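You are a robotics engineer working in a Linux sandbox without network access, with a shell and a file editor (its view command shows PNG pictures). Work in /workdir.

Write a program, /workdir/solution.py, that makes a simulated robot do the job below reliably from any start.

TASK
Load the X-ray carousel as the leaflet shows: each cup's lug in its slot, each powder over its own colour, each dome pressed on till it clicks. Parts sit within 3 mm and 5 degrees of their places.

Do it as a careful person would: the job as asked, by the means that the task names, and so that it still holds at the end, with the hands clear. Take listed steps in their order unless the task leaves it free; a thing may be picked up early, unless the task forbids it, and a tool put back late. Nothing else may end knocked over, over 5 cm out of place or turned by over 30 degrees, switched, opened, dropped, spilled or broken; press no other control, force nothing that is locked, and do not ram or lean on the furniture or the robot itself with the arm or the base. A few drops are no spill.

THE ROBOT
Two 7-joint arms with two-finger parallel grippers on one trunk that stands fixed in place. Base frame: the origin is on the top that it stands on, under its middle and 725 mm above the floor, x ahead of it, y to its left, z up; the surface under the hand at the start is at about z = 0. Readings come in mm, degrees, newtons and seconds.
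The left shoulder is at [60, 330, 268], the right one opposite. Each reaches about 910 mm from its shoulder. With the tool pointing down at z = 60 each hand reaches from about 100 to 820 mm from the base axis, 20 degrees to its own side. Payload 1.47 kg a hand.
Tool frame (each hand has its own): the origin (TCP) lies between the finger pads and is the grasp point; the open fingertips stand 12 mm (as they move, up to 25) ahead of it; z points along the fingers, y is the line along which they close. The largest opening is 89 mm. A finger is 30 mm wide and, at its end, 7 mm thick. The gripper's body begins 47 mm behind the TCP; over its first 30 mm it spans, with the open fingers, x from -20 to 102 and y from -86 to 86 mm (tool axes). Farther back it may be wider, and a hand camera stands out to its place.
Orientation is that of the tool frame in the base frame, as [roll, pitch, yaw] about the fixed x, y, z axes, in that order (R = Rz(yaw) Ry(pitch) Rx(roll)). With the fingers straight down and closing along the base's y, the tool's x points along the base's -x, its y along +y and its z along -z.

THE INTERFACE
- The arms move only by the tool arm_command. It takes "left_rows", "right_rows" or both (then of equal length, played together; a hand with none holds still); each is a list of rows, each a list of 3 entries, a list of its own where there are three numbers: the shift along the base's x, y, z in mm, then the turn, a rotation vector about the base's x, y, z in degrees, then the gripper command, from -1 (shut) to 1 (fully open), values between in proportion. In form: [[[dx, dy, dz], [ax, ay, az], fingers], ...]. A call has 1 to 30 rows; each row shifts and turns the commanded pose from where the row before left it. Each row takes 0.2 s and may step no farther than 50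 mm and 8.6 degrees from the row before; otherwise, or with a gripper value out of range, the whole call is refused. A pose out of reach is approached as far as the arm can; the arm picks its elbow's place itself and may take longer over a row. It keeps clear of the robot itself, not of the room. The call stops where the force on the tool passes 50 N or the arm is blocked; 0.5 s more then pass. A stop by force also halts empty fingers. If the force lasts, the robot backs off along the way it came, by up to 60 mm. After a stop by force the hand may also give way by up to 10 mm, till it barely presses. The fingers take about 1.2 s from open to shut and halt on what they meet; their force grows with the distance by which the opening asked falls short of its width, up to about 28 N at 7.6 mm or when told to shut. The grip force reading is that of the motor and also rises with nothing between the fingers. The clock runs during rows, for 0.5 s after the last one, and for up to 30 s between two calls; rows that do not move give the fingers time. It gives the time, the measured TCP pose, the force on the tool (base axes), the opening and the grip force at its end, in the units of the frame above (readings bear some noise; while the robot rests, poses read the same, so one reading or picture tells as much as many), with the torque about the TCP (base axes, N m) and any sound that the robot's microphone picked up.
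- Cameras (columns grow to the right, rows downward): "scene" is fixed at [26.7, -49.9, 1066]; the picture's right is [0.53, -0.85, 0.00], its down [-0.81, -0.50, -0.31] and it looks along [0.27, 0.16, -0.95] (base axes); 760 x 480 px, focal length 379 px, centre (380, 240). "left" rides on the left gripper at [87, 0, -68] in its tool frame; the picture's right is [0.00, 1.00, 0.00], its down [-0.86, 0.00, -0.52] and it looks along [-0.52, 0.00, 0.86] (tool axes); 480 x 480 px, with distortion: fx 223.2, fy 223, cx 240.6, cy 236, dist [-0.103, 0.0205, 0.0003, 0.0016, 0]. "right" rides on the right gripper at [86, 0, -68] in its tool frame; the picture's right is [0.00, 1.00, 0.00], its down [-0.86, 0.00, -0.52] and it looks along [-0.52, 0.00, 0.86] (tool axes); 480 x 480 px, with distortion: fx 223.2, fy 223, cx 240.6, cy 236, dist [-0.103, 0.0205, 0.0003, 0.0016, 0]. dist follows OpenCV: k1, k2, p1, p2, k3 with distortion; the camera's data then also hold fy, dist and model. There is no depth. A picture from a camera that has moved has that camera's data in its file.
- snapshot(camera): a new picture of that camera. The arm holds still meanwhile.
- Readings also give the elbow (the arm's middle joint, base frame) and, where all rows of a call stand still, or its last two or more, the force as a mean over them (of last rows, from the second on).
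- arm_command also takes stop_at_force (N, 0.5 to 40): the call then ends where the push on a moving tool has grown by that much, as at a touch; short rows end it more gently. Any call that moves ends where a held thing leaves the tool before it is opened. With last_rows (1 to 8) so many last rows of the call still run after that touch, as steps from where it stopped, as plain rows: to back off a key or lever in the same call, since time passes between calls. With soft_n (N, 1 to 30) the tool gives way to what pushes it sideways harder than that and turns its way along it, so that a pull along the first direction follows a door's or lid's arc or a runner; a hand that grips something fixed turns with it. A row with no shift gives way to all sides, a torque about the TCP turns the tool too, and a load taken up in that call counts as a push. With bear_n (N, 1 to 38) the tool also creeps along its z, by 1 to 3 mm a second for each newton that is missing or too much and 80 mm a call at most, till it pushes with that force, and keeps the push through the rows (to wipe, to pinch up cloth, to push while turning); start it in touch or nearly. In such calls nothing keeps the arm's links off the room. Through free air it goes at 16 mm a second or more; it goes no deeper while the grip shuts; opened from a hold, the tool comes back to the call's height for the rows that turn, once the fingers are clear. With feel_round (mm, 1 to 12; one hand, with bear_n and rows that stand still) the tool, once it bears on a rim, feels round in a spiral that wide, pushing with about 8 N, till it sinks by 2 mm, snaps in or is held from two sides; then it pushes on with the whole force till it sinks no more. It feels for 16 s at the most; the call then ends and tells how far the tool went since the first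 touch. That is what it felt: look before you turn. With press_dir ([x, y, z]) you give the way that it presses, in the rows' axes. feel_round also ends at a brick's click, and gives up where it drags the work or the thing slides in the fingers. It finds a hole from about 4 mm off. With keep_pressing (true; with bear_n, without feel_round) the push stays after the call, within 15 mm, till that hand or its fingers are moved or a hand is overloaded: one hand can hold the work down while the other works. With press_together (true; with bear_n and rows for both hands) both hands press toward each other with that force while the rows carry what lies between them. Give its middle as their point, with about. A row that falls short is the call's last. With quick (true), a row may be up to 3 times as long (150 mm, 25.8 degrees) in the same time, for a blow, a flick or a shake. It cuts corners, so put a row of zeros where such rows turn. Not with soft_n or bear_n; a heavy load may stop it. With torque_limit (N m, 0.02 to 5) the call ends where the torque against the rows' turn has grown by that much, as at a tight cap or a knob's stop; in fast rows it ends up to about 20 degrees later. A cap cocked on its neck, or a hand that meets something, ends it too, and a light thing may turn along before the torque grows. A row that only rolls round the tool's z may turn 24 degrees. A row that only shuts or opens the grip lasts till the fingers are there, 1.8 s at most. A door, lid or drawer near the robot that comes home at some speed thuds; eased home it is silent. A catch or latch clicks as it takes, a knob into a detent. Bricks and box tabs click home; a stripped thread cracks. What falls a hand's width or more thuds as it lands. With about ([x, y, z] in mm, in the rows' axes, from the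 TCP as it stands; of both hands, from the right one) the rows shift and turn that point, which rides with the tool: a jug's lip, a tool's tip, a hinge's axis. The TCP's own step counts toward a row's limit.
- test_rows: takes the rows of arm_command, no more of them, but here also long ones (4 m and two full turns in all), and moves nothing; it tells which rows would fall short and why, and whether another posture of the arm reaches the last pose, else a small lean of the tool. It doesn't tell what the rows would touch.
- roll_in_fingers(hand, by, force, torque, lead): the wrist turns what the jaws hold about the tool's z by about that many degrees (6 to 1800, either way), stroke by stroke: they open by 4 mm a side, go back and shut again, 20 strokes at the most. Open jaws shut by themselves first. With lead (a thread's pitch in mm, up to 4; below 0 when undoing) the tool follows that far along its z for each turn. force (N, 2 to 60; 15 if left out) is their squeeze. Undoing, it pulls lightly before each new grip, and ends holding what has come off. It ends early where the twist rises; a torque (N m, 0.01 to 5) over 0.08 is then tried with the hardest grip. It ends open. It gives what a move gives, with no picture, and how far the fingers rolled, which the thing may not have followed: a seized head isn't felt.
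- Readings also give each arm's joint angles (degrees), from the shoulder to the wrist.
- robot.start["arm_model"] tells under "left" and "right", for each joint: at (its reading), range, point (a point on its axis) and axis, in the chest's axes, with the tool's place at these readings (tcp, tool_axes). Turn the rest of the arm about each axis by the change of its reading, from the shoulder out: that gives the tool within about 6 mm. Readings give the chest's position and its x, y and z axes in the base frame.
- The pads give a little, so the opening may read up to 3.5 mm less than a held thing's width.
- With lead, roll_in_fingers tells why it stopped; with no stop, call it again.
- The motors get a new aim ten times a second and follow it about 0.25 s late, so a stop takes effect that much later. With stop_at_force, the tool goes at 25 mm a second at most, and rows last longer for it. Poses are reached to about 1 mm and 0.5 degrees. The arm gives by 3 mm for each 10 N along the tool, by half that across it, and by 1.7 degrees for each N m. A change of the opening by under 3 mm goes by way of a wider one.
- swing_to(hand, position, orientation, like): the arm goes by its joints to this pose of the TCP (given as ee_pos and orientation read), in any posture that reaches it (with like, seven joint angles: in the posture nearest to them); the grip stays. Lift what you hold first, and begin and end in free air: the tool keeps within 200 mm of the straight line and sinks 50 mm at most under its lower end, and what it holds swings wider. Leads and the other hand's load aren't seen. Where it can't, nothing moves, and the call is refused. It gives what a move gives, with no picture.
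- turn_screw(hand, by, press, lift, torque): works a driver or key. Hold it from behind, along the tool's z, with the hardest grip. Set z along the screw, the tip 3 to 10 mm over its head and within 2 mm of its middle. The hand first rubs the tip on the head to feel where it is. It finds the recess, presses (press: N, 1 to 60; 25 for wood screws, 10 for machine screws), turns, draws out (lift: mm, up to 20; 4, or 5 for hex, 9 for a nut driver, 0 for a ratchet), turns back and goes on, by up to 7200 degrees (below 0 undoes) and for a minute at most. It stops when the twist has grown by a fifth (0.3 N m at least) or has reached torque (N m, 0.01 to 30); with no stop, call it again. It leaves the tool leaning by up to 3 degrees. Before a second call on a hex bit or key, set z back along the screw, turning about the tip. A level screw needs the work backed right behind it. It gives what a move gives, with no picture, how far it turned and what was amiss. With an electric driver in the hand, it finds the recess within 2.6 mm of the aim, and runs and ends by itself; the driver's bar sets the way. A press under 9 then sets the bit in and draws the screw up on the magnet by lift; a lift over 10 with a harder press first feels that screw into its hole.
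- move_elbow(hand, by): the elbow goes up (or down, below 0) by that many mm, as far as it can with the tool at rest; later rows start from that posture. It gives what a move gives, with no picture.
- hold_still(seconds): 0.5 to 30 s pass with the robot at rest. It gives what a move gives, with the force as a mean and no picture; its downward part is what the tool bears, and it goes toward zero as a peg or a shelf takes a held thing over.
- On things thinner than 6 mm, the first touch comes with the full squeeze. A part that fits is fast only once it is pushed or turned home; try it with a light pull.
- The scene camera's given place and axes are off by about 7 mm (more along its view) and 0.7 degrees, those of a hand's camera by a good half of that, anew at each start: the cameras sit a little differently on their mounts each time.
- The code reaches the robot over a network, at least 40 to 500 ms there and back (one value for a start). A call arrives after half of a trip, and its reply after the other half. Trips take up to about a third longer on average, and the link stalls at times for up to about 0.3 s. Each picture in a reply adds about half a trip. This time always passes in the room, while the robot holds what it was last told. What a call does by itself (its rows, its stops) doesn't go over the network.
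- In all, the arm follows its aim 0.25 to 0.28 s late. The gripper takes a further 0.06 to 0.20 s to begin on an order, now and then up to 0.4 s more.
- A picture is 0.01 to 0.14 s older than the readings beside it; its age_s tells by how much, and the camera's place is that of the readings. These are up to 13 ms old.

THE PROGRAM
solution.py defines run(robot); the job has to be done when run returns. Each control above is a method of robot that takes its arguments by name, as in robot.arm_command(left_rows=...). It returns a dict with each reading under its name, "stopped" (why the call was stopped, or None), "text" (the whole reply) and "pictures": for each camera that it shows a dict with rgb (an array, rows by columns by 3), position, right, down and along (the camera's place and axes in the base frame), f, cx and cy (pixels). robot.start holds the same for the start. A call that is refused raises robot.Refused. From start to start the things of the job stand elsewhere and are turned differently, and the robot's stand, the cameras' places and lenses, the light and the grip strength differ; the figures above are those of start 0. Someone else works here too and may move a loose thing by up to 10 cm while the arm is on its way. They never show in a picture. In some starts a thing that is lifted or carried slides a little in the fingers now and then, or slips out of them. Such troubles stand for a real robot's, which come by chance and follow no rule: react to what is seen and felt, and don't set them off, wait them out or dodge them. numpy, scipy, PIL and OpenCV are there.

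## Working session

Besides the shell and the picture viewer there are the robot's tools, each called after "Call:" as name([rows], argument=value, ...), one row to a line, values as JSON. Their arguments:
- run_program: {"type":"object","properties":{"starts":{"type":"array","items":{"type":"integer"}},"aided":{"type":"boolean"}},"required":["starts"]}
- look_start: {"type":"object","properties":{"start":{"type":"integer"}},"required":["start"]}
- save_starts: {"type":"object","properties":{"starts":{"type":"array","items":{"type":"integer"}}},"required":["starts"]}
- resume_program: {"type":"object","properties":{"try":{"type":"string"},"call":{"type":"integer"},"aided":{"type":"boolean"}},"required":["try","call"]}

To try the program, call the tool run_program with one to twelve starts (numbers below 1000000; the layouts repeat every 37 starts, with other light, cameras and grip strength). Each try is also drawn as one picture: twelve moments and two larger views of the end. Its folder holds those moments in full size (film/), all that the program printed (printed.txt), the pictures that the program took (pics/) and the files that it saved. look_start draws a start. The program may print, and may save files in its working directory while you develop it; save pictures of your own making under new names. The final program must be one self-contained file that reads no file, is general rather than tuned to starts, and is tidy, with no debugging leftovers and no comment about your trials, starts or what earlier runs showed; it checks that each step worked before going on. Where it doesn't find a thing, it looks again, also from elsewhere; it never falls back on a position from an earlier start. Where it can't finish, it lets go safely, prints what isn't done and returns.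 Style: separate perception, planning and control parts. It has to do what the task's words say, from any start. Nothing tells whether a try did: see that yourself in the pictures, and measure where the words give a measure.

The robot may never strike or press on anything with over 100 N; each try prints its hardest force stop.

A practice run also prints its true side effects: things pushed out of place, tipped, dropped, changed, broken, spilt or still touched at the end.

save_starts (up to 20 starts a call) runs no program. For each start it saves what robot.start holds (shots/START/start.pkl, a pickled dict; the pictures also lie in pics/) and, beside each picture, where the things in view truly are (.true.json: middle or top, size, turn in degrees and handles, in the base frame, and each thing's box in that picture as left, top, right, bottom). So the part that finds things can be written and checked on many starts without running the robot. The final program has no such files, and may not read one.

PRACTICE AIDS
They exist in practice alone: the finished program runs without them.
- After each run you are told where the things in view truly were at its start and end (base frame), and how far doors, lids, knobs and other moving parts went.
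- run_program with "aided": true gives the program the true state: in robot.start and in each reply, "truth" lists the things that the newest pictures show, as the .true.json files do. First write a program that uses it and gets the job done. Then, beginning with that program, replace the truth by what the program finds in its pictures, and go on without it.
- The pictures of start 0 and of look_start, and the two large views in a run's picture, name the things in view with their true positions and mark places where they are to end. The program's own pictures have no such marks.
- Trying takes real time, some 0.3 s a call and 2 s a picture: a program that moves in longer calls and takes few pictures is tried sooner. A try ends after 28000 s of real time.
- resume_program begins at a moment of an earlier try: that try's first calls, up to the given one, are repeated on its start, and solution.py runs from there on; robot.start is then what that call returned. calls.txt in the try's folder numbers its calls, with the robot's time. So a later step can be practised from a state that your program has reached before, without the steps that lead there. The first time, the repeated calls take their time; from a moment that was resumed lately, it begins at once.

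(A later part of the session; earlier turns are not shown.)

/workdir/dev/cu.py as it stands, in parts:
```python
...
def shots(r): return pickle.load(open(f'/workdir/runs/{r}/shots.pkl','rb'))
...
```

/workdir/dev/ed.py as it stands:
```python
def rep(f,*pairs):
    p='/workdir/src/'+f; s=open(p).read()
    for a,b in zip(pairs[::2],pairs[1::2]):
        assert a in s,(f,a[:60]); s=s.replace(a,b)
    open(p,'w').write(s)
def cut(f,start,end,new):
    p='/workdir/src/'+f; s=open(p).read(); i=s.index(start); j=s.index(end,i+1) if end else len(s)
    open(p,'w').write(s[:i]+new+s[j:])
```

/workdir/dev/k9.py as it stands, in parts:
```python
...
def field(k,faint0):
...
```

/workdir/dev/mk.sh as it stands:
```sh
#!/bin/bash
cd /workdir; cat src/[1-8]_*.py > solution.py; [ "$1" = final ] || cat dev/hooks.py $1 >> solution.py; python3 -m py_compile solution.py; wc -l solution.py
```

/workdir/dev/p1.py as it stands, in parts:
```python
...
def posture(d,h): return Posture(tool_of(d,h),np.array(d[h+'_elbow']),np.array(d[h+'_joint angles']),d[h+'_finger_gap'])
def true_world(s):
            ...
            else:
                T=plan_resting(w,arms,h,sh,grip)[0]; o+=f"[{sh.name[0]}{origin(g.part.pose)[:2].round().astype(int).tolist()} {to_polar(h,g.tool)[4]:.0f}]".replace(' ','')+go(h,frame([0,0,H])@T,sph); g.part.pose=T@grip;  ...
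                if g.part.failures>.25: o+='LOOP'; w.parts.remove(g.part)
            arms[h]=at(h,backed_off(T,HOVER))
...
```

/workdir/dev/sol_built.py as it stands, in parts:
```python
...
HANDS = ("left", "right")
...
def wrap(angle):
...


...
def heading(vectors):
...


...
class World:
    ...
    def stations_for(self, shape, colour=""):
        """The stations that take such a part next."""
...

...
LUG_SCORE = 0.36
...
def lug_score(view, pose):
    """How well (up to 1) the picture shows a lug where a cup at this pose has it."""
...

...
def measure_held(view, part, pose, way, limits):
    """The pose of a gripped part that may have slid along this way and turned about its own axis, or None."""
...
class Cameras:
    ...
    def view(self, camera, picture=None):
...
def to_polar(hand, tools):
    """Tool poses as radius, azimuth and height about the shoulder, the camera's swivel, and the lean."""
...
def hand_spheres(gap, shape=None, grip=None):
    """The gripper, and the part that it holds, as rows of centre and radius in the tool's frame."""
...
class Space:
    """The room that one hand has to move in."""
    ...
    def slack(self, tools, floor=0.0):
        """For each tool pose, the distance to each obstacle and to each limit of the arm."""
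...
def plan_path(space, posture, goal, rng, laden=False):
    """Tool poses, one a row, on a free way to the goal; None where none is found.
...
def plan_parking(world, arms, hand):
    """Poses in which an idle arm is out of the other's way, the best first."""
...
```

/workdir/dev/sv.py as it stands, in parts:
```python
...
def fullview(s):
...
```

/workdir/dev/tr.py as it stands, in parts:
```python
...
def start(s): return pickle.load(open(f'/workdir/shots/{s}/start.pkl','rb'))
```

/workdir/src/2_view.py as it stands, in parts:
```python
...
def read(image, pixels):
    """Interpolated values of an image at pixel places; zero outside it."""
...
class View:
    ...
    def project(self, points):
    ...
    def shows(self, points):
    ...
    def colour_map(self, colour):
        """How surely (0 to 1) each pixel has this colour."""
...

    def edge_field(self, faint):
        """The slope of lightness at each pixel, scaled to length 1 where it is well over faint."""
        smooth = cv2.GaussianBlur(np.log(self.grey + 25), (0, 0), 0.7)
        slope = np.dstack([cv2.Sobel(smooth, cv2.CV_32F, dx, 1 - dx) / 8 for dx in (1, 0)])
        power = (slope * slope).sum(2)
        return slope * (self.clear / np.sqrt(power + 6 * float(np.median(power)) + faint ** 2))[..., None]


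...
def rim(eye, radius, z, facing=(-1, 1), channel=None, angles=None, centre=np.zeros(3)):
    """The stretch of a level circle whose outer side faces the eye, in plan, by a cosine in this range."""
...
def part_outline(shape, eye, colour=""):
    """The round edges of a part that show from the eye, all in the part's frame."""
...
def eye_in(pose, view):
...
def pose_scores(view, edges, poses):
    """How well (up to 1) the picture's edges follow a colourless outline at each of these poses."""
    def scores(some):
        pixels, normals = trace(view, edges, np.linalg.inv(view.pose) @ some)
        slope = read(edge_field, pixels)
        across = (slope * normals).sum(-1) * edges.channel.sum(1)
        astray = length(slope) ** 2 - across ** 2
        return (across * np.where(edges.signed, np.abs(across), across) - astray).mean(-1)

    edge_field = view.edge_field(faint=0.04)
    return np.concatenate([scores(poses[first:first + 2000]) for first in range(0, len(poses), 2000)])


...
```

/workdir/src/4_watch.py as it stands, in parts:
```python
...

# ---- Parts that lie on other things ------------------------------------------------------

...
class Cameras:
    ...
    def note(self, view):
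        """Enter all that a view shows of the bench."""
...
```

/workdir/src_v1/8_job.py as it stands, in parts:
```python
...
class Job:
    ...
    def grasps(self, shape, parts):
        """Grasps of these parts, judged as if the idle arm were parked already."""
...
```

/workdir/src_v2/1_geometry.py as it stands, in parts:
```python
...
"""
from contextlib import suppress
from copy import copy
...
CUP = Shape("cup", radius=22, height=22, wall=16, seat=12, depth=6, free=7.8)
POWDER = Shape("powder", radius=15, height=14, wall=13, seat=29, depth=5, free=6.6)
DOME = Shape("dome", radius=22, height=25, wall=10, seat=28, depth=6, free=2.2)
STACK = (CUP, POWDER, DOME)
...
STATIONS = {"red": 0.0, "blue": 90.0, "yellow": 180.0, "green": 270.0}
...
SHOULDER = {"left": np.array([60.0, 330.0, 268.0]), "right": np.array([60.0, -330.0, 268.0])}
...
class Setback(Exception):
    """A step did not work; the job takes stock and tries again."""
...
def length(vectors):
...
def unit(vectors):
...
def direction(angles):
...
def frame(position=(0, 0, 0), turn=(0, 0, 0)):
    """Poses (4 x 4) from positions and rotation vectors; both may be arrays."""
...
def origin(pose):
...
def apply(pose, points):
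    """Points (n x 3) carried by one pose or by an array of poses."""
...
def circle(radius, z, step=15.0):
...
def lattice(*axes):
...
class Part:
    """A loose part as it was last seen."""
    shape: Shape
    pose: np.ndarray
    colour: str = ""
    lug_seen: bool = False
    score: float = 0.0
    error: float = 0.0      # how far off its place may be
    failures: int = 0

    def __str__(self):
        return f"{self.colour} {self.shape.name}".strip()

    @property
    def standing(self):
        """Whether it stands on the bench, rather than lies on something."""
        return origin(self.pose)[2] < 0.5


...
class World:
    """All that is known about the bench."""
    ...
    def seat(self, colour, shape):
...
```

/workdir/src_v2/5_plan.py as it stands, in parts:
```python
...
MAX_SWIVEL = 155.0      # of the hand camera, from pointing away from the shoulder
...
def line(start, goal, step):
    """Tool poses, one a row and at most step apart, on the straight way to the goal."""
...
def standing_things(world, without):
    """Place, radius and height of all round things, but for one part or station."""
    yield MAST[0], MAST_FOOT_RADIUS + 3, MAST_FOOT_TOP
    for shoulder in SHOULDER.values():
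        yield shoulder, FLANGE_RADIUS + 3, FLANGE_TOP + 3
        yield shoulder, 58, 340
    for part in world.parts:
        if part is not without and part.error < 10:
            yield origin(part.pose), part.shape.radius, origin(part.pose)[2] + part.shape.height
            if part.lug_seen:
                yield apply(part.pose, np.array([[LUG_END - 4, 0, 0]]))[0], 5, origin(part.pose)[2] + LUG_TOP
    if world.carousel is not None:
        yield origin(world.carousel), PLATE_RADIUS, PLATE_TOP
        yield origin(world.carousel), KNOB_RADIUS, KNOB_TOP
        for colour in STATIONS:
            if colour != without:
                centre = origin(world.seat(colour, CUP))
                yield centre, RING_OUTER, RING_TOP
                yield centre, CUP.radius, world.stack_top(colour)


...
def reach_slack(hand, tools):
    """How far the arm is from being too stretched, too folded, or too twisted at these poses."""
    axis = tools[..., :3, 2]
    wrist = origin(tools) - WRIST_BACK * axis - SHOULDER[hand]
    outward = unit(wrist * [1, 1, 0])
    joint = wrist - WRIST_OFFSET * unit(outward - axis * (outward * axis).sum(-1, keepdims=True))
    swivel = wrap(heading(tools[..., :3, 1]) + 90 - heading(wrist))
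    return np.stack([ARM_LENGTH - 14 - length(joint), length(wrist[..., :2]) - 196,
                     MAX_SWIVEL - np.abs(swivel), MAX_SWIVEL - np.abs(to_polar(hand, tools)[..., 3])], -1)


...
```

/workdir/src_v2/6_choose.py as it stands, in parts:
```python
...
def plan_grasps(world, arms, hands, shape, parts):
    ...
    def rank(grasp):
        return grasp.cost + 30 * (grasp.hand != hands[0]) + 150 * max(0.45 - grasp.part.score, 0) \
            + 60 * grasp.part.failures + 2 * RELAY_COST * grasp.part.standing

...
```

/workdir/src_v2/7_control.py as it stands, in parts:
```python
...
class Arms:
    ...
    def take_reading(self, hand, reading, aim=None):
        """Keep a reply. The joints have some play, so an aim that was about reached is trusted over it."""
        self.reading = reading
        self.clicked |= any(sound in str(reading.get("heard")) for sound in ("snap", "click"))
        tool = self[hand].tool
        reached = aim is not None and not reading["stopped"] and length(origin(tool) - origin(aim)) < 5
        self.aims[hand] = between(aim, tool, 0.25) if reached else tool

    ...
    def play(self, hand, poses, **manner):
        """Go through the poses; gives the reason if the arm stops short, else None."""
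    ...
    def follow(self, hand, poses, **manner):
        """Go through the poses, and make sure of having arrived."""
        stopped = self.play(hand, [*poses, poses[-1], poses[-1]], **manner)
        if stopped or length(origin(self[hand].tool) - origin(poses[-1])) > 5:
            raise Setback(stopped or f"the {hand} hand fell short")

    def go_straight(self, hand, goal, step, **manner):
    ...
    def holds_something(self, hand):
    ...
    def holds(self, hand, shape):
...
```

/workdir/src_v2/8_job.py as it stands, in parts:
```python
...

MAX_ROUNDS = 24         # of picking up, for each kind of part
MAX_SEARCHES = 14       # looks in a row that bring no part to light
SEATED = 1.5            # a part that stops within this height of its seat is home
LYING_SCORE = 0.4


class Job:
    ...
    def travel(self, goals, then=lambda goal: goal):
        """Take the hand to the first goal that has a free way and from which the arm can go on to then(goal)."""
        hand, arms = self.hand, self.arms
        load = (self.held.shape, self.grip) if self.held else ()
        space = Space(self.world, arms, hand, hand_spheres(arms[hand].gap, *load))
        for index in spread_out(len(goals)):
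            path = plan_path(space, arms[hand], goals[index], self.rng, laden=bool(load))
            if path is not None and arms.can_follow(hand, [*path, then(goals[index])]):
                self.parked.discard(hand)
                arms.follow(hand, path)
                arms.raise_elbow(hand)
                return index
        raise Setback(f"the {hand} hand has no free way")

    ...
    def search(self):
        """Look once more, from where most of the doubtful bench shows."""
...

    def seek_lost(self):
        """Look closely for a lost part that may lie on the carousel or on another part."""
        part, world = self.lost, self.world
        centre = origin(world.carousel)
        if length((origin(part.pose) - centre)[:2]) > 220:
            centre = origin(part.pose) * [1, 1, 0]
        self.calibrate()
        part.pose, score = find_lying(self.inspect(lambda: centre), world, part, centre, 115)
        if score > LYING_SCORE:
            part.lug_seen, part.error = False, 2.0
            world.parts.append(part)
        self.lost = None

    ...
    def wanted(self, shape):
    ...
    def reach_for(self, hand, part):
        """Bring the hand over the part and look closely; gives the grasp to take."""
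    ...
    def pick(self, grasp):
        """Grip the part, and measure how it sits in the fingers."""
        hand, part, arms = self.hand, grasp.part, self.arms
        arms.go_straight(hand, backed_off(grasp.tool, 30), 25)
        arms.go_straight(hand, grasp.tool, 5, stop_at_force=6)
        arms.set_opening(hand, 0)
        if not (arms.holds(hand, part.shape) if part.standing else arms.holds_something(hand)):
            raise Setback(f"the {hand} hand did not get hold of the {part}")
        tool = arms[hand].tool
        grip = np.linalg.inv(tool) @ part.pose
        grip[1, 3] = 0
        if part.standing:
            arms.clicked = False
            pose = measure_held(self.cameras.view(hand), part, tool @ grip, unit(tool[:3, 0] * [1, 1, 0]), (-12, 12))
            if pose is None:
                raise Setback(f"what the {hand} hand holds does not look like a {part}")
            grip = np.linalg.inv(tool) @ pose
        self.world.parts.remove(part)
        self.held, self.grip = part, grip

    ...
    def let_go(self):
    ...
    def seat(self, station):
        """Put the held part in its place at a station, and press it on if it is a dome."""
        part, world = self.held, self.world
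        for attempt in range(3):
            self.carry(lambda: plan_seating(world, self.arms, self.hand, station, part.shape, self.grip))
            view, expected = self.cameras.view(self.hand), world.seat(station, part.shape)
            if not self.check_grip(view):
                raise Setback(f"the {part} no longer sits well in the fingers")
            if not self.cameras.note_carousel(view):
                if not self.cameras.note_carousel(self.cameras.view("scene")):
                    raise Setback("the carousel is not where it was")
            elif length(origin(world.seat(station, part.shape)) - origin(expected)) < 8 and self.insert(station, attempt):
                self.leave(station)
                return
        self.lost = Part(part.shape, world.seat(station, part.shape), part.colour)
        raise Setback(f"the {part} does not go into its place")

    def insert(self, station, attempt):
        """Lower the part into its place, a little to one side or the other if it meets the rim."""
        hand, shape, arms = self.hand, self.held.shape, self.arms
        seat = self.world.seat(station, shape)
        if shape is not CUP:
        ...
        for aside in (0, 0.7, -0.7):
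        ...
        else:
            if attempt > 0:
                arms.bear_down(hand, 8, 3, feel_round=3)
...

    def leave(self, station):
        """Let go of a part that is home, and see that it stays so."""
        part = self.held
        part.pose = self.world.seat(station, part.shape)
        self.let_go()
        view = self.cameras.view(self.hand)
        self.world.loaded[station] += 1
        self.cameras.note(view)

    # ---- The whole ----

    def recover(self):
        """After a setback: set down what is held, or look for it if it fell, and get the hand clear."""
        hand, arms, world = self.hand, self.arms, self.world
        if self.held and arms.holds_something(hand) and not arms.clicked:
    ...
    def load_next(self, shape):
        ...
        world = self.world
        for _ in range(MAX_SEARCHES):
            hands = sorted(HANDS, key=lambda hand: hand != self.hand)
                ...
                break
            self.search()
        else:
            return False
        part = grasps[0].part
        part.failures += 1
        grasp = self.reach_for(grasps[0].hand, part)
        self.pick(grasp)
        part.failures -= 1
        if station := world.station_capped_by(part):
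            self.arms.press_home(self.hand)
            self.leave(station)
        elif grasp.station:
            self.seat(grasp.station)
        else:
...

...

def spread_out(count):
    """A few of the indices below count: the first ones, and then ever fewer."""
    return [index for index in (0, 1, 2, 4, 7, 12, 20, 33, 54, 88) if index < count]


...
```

```bash
cd /workdir/dev && cat > x.py <<'E'
from ed import *
rep('2_view.py','''    def edge_field(self, faint):
        """The slope of lightness at each pixel, scaled to length 1 where it is well over faint."""
        smooth = cv2.GaussianBlur(np.log(self.grey + 25), (0, 0), 0.7)
''','''    def edge_field(self, faint, unshade=0.0):
        """The slope of lightness, less a share of soft shading, scaled to length 1 where it is well over faint."""
        sharp, soft = (cv2.GaussianBlur(np.log(self.grey + 25), (0, 0), blur) for blur in (0.7, 3))
        smooth = sharp - unshade * soft
''',"view.edge_field(faint=0.04)","view.edge_field(faint=0.04, unshade=0.7)")
rep('1_geometry.py',"    failures: int = 0\n","    failures: Counter = field(default_factory=Counter)      # of each hand to pick it up\n","from contextlib","from collections import Counter\nfrom contextlib")
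rep('5_plan.py',"part is not without and part.error < 10:","part is not without and part.error < 10 and part.score > 0.35:",
'''    """How far the arm is from being too stretched, too folded, or too twisted at these poses."""
''','''    """How far the arm is from being too stretched, too folded, too near its column or too twisted at these poses."""
    knuckles = apply(tools, lattice([0], [-40, 40], [-60])) - SHOULDER[hand]
''',"length(wrist[..., :2]) - 196,\n","length(wrist[..., :2]) - 196,\n                     length(knuckles[..., :2]).min(-1) - 132,\n")
rep('6_choose.py',"60 * grasp.part.failures +","70 * grasp.part.failures[grasp.hand] +")
rep('7_control.py','''        stopped = self.play(hand, [*poses, poses[-1], poses[-1]], **manner)
        if stopped or length(origin(self[hand].tool) - origin(poses[-1])) > 5:
            raise Setback(stopped or f"the {hand} hand fell short")
''','''        def miss():
            return length(origin(self[hand].tool) - origin(goal))

        goal = poses[-1]
        stopped = self.play(hand, [*line(self.aims[hand], poses[0], 40), *poses[1:], goal, goal], **manner)
        if not stopped and 4 < miss() < 15:
            stopped = self.play(hand, [*line(self.aims[hand], goal, 5), goal], **manner)
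        if stopped or miss() > 4:
            raise Setback(stopped or f"the {hand} hand fell short")
''',"origin(aim)) < 5","origin(aim)) < 4")
rep('8_job.py',"spread_out(len(goals))","spread_out(len(goals), self.rng)",
'''def spread_out(count):
    """A few of the indices below count: the first ones, and then ever fewer."""
    return [index for index in (0, 1, 2, 4, 7, 12, 20, 33, 54, 88) if index < count]
''','''def spread_out(count, rng):
    """Some of the indices below count: the first ones, and then ever fewer, by chance."""
    return np.flatnonzero(rng.random(count) * np.arange(1, count + 1) < 4)[:18]
''',
"        part.failures += 1\n        grasp = self.reach_for(grasps[0].hand, part)\n        self.pick(grasp)\n        part.failures -= 1\n",
"        part.failures[hand] += 1\n        grasp = self.reach_for(hand, part)\n        self.pick(grasp)\n        part.failures.clear()\n",
"        part = grasps[0].part\n","        hand, part = grasps[0].hand, grasps[0].part\n",
"        elif grasp.station:","        elif grasp.station and (part.lug_seen or shape is not CUP):",
'''        if not (arms.holds(hand, part.shape) if part.standing else arms.holds_something(hand)):''',
'''        if not (arms.holds(hand, part.shape) if part.standing else 10 < arms[hand].gap < 2 * part.shape.radius + 4):''',
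'''            pose = measure_held(self.cameras.view(hand), part, tool @ grip, unit(tool[:3, 0] * [1, 1, 0]), (-12, 12))
''','''            view = self.cameras.view(hand)
            pose = measure_held(view, part, tool @ grip, unit(tool[:3, 0] * [1, 1, 0]), (-12, 12))
''',"            grip = np.linalg.inv(tool) @ pose\n","            grip = np.linalg.inv(tool) @ pose\n            part.lug_seen = part.shape is CUP and lug_score(view, pose) > LUG_SCORE\n",
"            if attempt > 0:","            if attempt == 2:",
"        self.lost = Part(part.shape, world.seat(station, part.shape), part.colour)\n","        self.cameras.calibrated.discard(self.hand)\n        self.lost = Part(part.shape, world.seat(station, part.shape), part.colour)\n",
"part.lug_seen, part.error = False, 2.0","part.lug_seen, part.score, part.error = False, 0.5, 2.0","MAX_ROUNDS = 24","MAX_ROUNDS = 30")
E
python3 x.py; cat > k10.py <<'E'
from sv import *
import collections
R=collections.defaultdict(list)
def sc(v,w,st,sh):
    P=w.seat(st,sh); moves=lattice(*[np.arange(-1.5,1.6,.75)]*2,[-.75,0,.75])
    g=lambda pts:read(v.grey,v.project(pts))
    plate=apply(w.carousel,circle(20,12)); plate=apply(w.carousel,np.array([r*direction(a) for a in (45.,135,225,315) for r in (45,60,75)])); pl=np.median(g(plate)[v.shows(plate)])
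    tone={CUP:lambda:np.median(g(apply(P,circle(8,17))))/pl, POWDER:lambda:read(v.colour_map(st),v.project(apply(P,circle(8,14)))).mean(), DOME:lambda:np.median(g(apply(P,rim(eye_in(P,v),21.7,4,(.4,1)).points)))/pl}[sh]()
    return pose_scores(v,part_outline(sh,eye_in(P,v)),P@frame(moves)).max(),tone
for r in sorted(glob.glob('../runs/01[4-9]*/shots.pkl')):
    r=r.split('/')[2]; Sx=shots(r)[:110]
    for s,n in zip(Sx,Sx[1:]):
        if s['tag'][-1]=='leave':
            st=[k for k in STATIONS if n['loaded'][k]>s['loaded'][k]][0]; k=s['loaded'][st]; v=fullview(s); w=World(s['leaflet'],n['carousel'],loaded=n['loaded'])
            R[STACK[k].name,'there'].append(sc(v,w,st,STACK[k]))
            if k<2: R[STACK[k+1].name,'absent'].append(sc(v,w,st,STACK[k+1]))
            for o in STATIONS:
                if n['loaded'][o]==0 and v.shows(apply(w.seat(o,CUP),circle(22,10))).all(): R['cup','absent'].append(sc(v,w,o,CUP))
for k,x in sorted(R.items()): print(k,len(x),*np.percentile(x,[0,10,50,90,100],axis=0).T)
E
python3 k10.py; cat h5.py
```

```text
('cup', 'absent') 7 [-0.11 -0.1  -0.05  0.1   0.11] [0.68 0.68 0.7  0.84 0.89]
('cup', 'there') 23 [0.54 0.6  0.71 0.78 0.8 ] [1.62 1.99 2.46 2.97 3.6 ]
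('dome', 'absent') 18 [-0.07 -0.04  0.04  0.1   0.13] [1.03 1.07 1.76 2.07 2.26]
('dome', 'there') 6 [0.37 0.4  0.48 0.54 0.57] [0.24 0.28 0.41 0.62 0.71]
('powder', 'absent') 23 [0.31 0.34 0.4  0.42 0.45] [0. 0. 0. 0. 0.]
('powder', 'there') 18 [0.5  0.58 0.77 0.82 0.82] [1. 1. 1. 1. 1.]
from sv import *
SH={s.name:s for s in STACK}
for r in sys.argv[1:]:
  Sx=shots(r); o=''
  for i,s in enumerate(Sx):
    if s['tag'][-2:]==['seat','look']:
        p=Sx[i-1]; sh=SH[p['held'][0]]; part=Part(sh,None,p['held'][1]); st=[k for k in STATIONS if s['loaded'][k]!=p['loaded'][k]][0]
        v=fullview(s); w=World(s['leaflet'],s['carousel'],loaded=p['loaded']); seat=w.seat(st,sh)
        t0=time.time(); P,sc=find_lying([v],w,part,origin(seat),12); t1=time.time()-t0
        w.loaded=s['loaded']; t0=time.time(); Q,sq=find_lying([v],w,part,origin(w.carousel),108)
        print(sh.name,(origin(P)-origin(seat)).round(1),f'tilt {tilt_of(P):.0f} sc {sc:.2f} | false {sq:.2f}',origin(np.linalg.inv(w.carousel)@Q).round(),f'{t1:.1f} {time.time()-t0:.1f}')
```

```bash
cd /workdir/dev && cat > x.py <<'E'
from ed import *
rep('4_watch.py','''# ---- Parts that lie on other things''','''def shows_part(view, part):
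    """Whether a view shows a part about at its pose."""
    if part.colour:
        top = view.project(apply(part.pose, circle(8, part.shape.height)))
        return read(view.colour_map(part.colour), top).mean() > 0.5
    poses = part.pose @ frame(lattice(*[np.arange(-1.5, 1.6, 0.75)] * 3))
    return pose_scores(view, part_outline(part.shape, eye_in(part.pose, view)), poses).max() > 0.22


# ---- Parts that lie on other things''')
cut('8_job.py','    def leave','    # ---- The whole','''    def leave(self, station):
        """Let go of a part that is home, and see that it stays so."""
        part, world = self.held, self.world
        self.let_go()
        view = self.cameras.view(self.hand)
        world.loaded[station] += 1
        self.cameras.note(view)
        part.pose = world.seat(station, part.shape)
        if not (self.arms.clicked or shows_part(view, part)):
            world.loaded[station] -= 1
            self.lost = part
            raise Setback(f"the {part} did not stay in its place")

''')
rep('8_job.py','def seek_lost(self):','def seek_lost(self, needed=0.4):','score > LYING_SCORE','score > needed','LYING_SCORE = 0.4\n','',
'''        for _ in range(MAX_SEARCHES):''','''        for count in range(1, MAX_SEARCHES):''',
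'''            self.search()
        else:''','''            self.search()
            if count % 5 == 0 and world.carousel is not None and not self.wanted(shape):
                self.lost = Part(shape, world.carousel, self.rng.choice(world.stations_for(shape)) * (shape is POWDER))
                self.seek_lost(needed=0.22)
        else:''')
E
python3 x.py; python3 -c "import ld"; (timeout 560 python3 p1.py 0 19 > a.txt 2>&1 & timeout 560 python3 p1.py 19 37 > b.txt 2>&1; wait); cat a.txt b.txt | grep '\[\|!\|NOG\|rror' | cut -c1-170
```

```text
    T=plan_resting(w,arms,h,sh,grip)[0]; o+=f"[{sh.name[0]}{origin(g.part.pose)[:2].round().astype(int).tolist()} {to_polar(h,g.tool)[4]:.0f}]".replace(' ','')+go(h,frame
AttributeError: 'float' object has no attribute 'items'
    T=plan_resting(w,arms,h,sh,grip)[0]; o+=f"[{sh.name[0]}{origin(g.part.pose)[:2].round().astype(int).tolist()} {to_polar(h,g.tool)[4]:.0f}]".replace(' ','')+go(h,frame
AttributeError: 'float' object has no attribute 'items'
```

```bash
cd /workdir/dev && sed -i 's/g.part.failures+=.1/g.part.failures[0]+=.1/; s/g.part.failures>.25/g.part.failures[0]>.25/' p1.py && cat > x.py <<'E'
from ed import *
rep('8_job.py','''                self.lost = Part(shape, world.carousel, self.rng.choice(world.stations_for(shape)) * (shape is POWDER))
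''','''                self.lost = Part(shape, world.carousel, world.stations_for(shape)[0] if shape is POWDER else "")
''')
E
python3 x.py; python3 -c "import ld"; (timeout 560 python3 p1.py 0 19 > a.txt 2>&1 & timeout 560 python3 p1.py 19 37 > b.txt 2>&1; wait); cat a.txt b.txt | grep '\[\|!\|NOG\|rror' | cut -c1-170; wc -l a.txt b.txt
```

```text
1 60 -20 l l l l[c[64,221]24] l l l l l l l l r 0.1 1.4
3 40 -50 l l l l-24 r r r r[p[118,-400]36] r r l l l12 0.1 1.3
8 20 -60 l l l l[c[102,62]6] l l l-6 r r6 r r r r 0.6 1.2
10 60 -20 l l l l[c[135,426]24] l l l l l l l l l 0.2 1.6
16 60 20 l l l l[c[164,292]24] l l l l12 l l l 0.2 1.3
17 60 -20 l l l l[c[194,342]18] l l l l l-18 l l r r18 0.5 1.4
18 60 10 l l l l[c[817,337]-18] l l l l-6 l6 l l r l-12 0.2 1.7
20 50 -40 l l l l[c[511,345]-0] l-12 l l l l12 l l l r 0.2 1.2
23 40 -50 l l l12 l[c[121,30]6] l l l r-6 r6 r r r l 0.2 1.2
24 60 -10 l l l l[c[49,450]24] l-12 l l l l6 l l l l12 0.2 1.3
28 50 -40!PATH l l6 l l l l l r r r r l 3.3 1.3
  19 a.txt
  18 b.txt
  37 total
```

```bash
cd /workdir/dev && cat > p2.py <<'E'
from p1 import *
s=28; d=start(s); w=true_world(s); arms={h:posture(d,h) for h in HANDS}; rng=np.random.default_rng(0)
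for h in HANDS:
    g=plan_parking(w,arms,h); sp=Space(w,arms,h,hand_spheres(89))
    print(h,to_polar(h,arms[h].tool),arms[h].joints,to_polar(h,g[0]),sp.slack(arms[h].tool,26)[-14:],[plan_path(sp,arms[h],x,rng) is not None for x in g[:5]])
E
python3 p2.py
```

```text
left [ 419.24  -38.96  348.4  -141.04   -0.  ] [  40.   -11.5   -0.9  109.4   -0.2   82.1 -140.9] [320.  50. 360. -90.  -0.] [267.25 348.37 280.89 268.1  324.43 369.81 271.41 269.97 323.17 160.65 223.24 263.31  13.96  13.96] [True, True, True, True, True]
right [ 414.53   -5.23  243.6  -174.77   -0.  ] [  75.7  -37.1  -66.9  124.   -35.    75.6 -156.2] [ 320.  -40.  300. -120.   -0.] [167.9  468.    96.29 163.3  512.55 638.26 308.25 276.89 326.89 229.84 218.53 280.81 -19.77 -19.77] [False, False, False, False, False]
```

```bash
cd /workdir/dev && cat > x.py <<'E'
from ed import *
rep('5_plan.py','''    swivel = wrap(heading(tools[..., :3, 1]) + 90 - heading(wrist))
''','''    swivels = wrap(heading(tools[..., :3, 1]) + 90 - heading(wrist)), to_polar(hand, tools)[..., 3]
''','''                     length(knuckles[..., :2]).min(-1) - 132,
                     MAX_SWIVEL - np.abs(swivel), MAX_SWIVEL - np.abs(to_polar(hand, tools)[..., 3])], -1)''',
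'''                     length(knuckles[..., :2]).min(-1) - 132, np.maximum(MAX_SWIVEL - np.abs(swivels).max(0), -1)], -1)''')
E
python3 x.py; python3 p2.py | sed 's/.*\] \[/[/'; cat > st.sh <<'E'
#!/bin/bash
# st.sh prefix : setbacks per run
for r in /workdir/runs/$1_*; do echo "== $(basename $r) $(grep -o ' t[0-9]*\.' $r/log.txt | tail -1) $(tail -1 $r/printed.txt | cut -c1-100)"; grep -n SETBACK $r/log.txt | sed 's/SETBACK in //; s/stopped in row [0-9]* //' | cut -c1-110 | head -${2:-8}; grep -i "row can\|refus\|Traceback" $r/printed.txt | sort | uniq -c; done
E
chmod +x st.sh; ./mk.sh
```

```text
[True, True, True, True, True]
[True, True, True, True, True]
1969 solution.py
```

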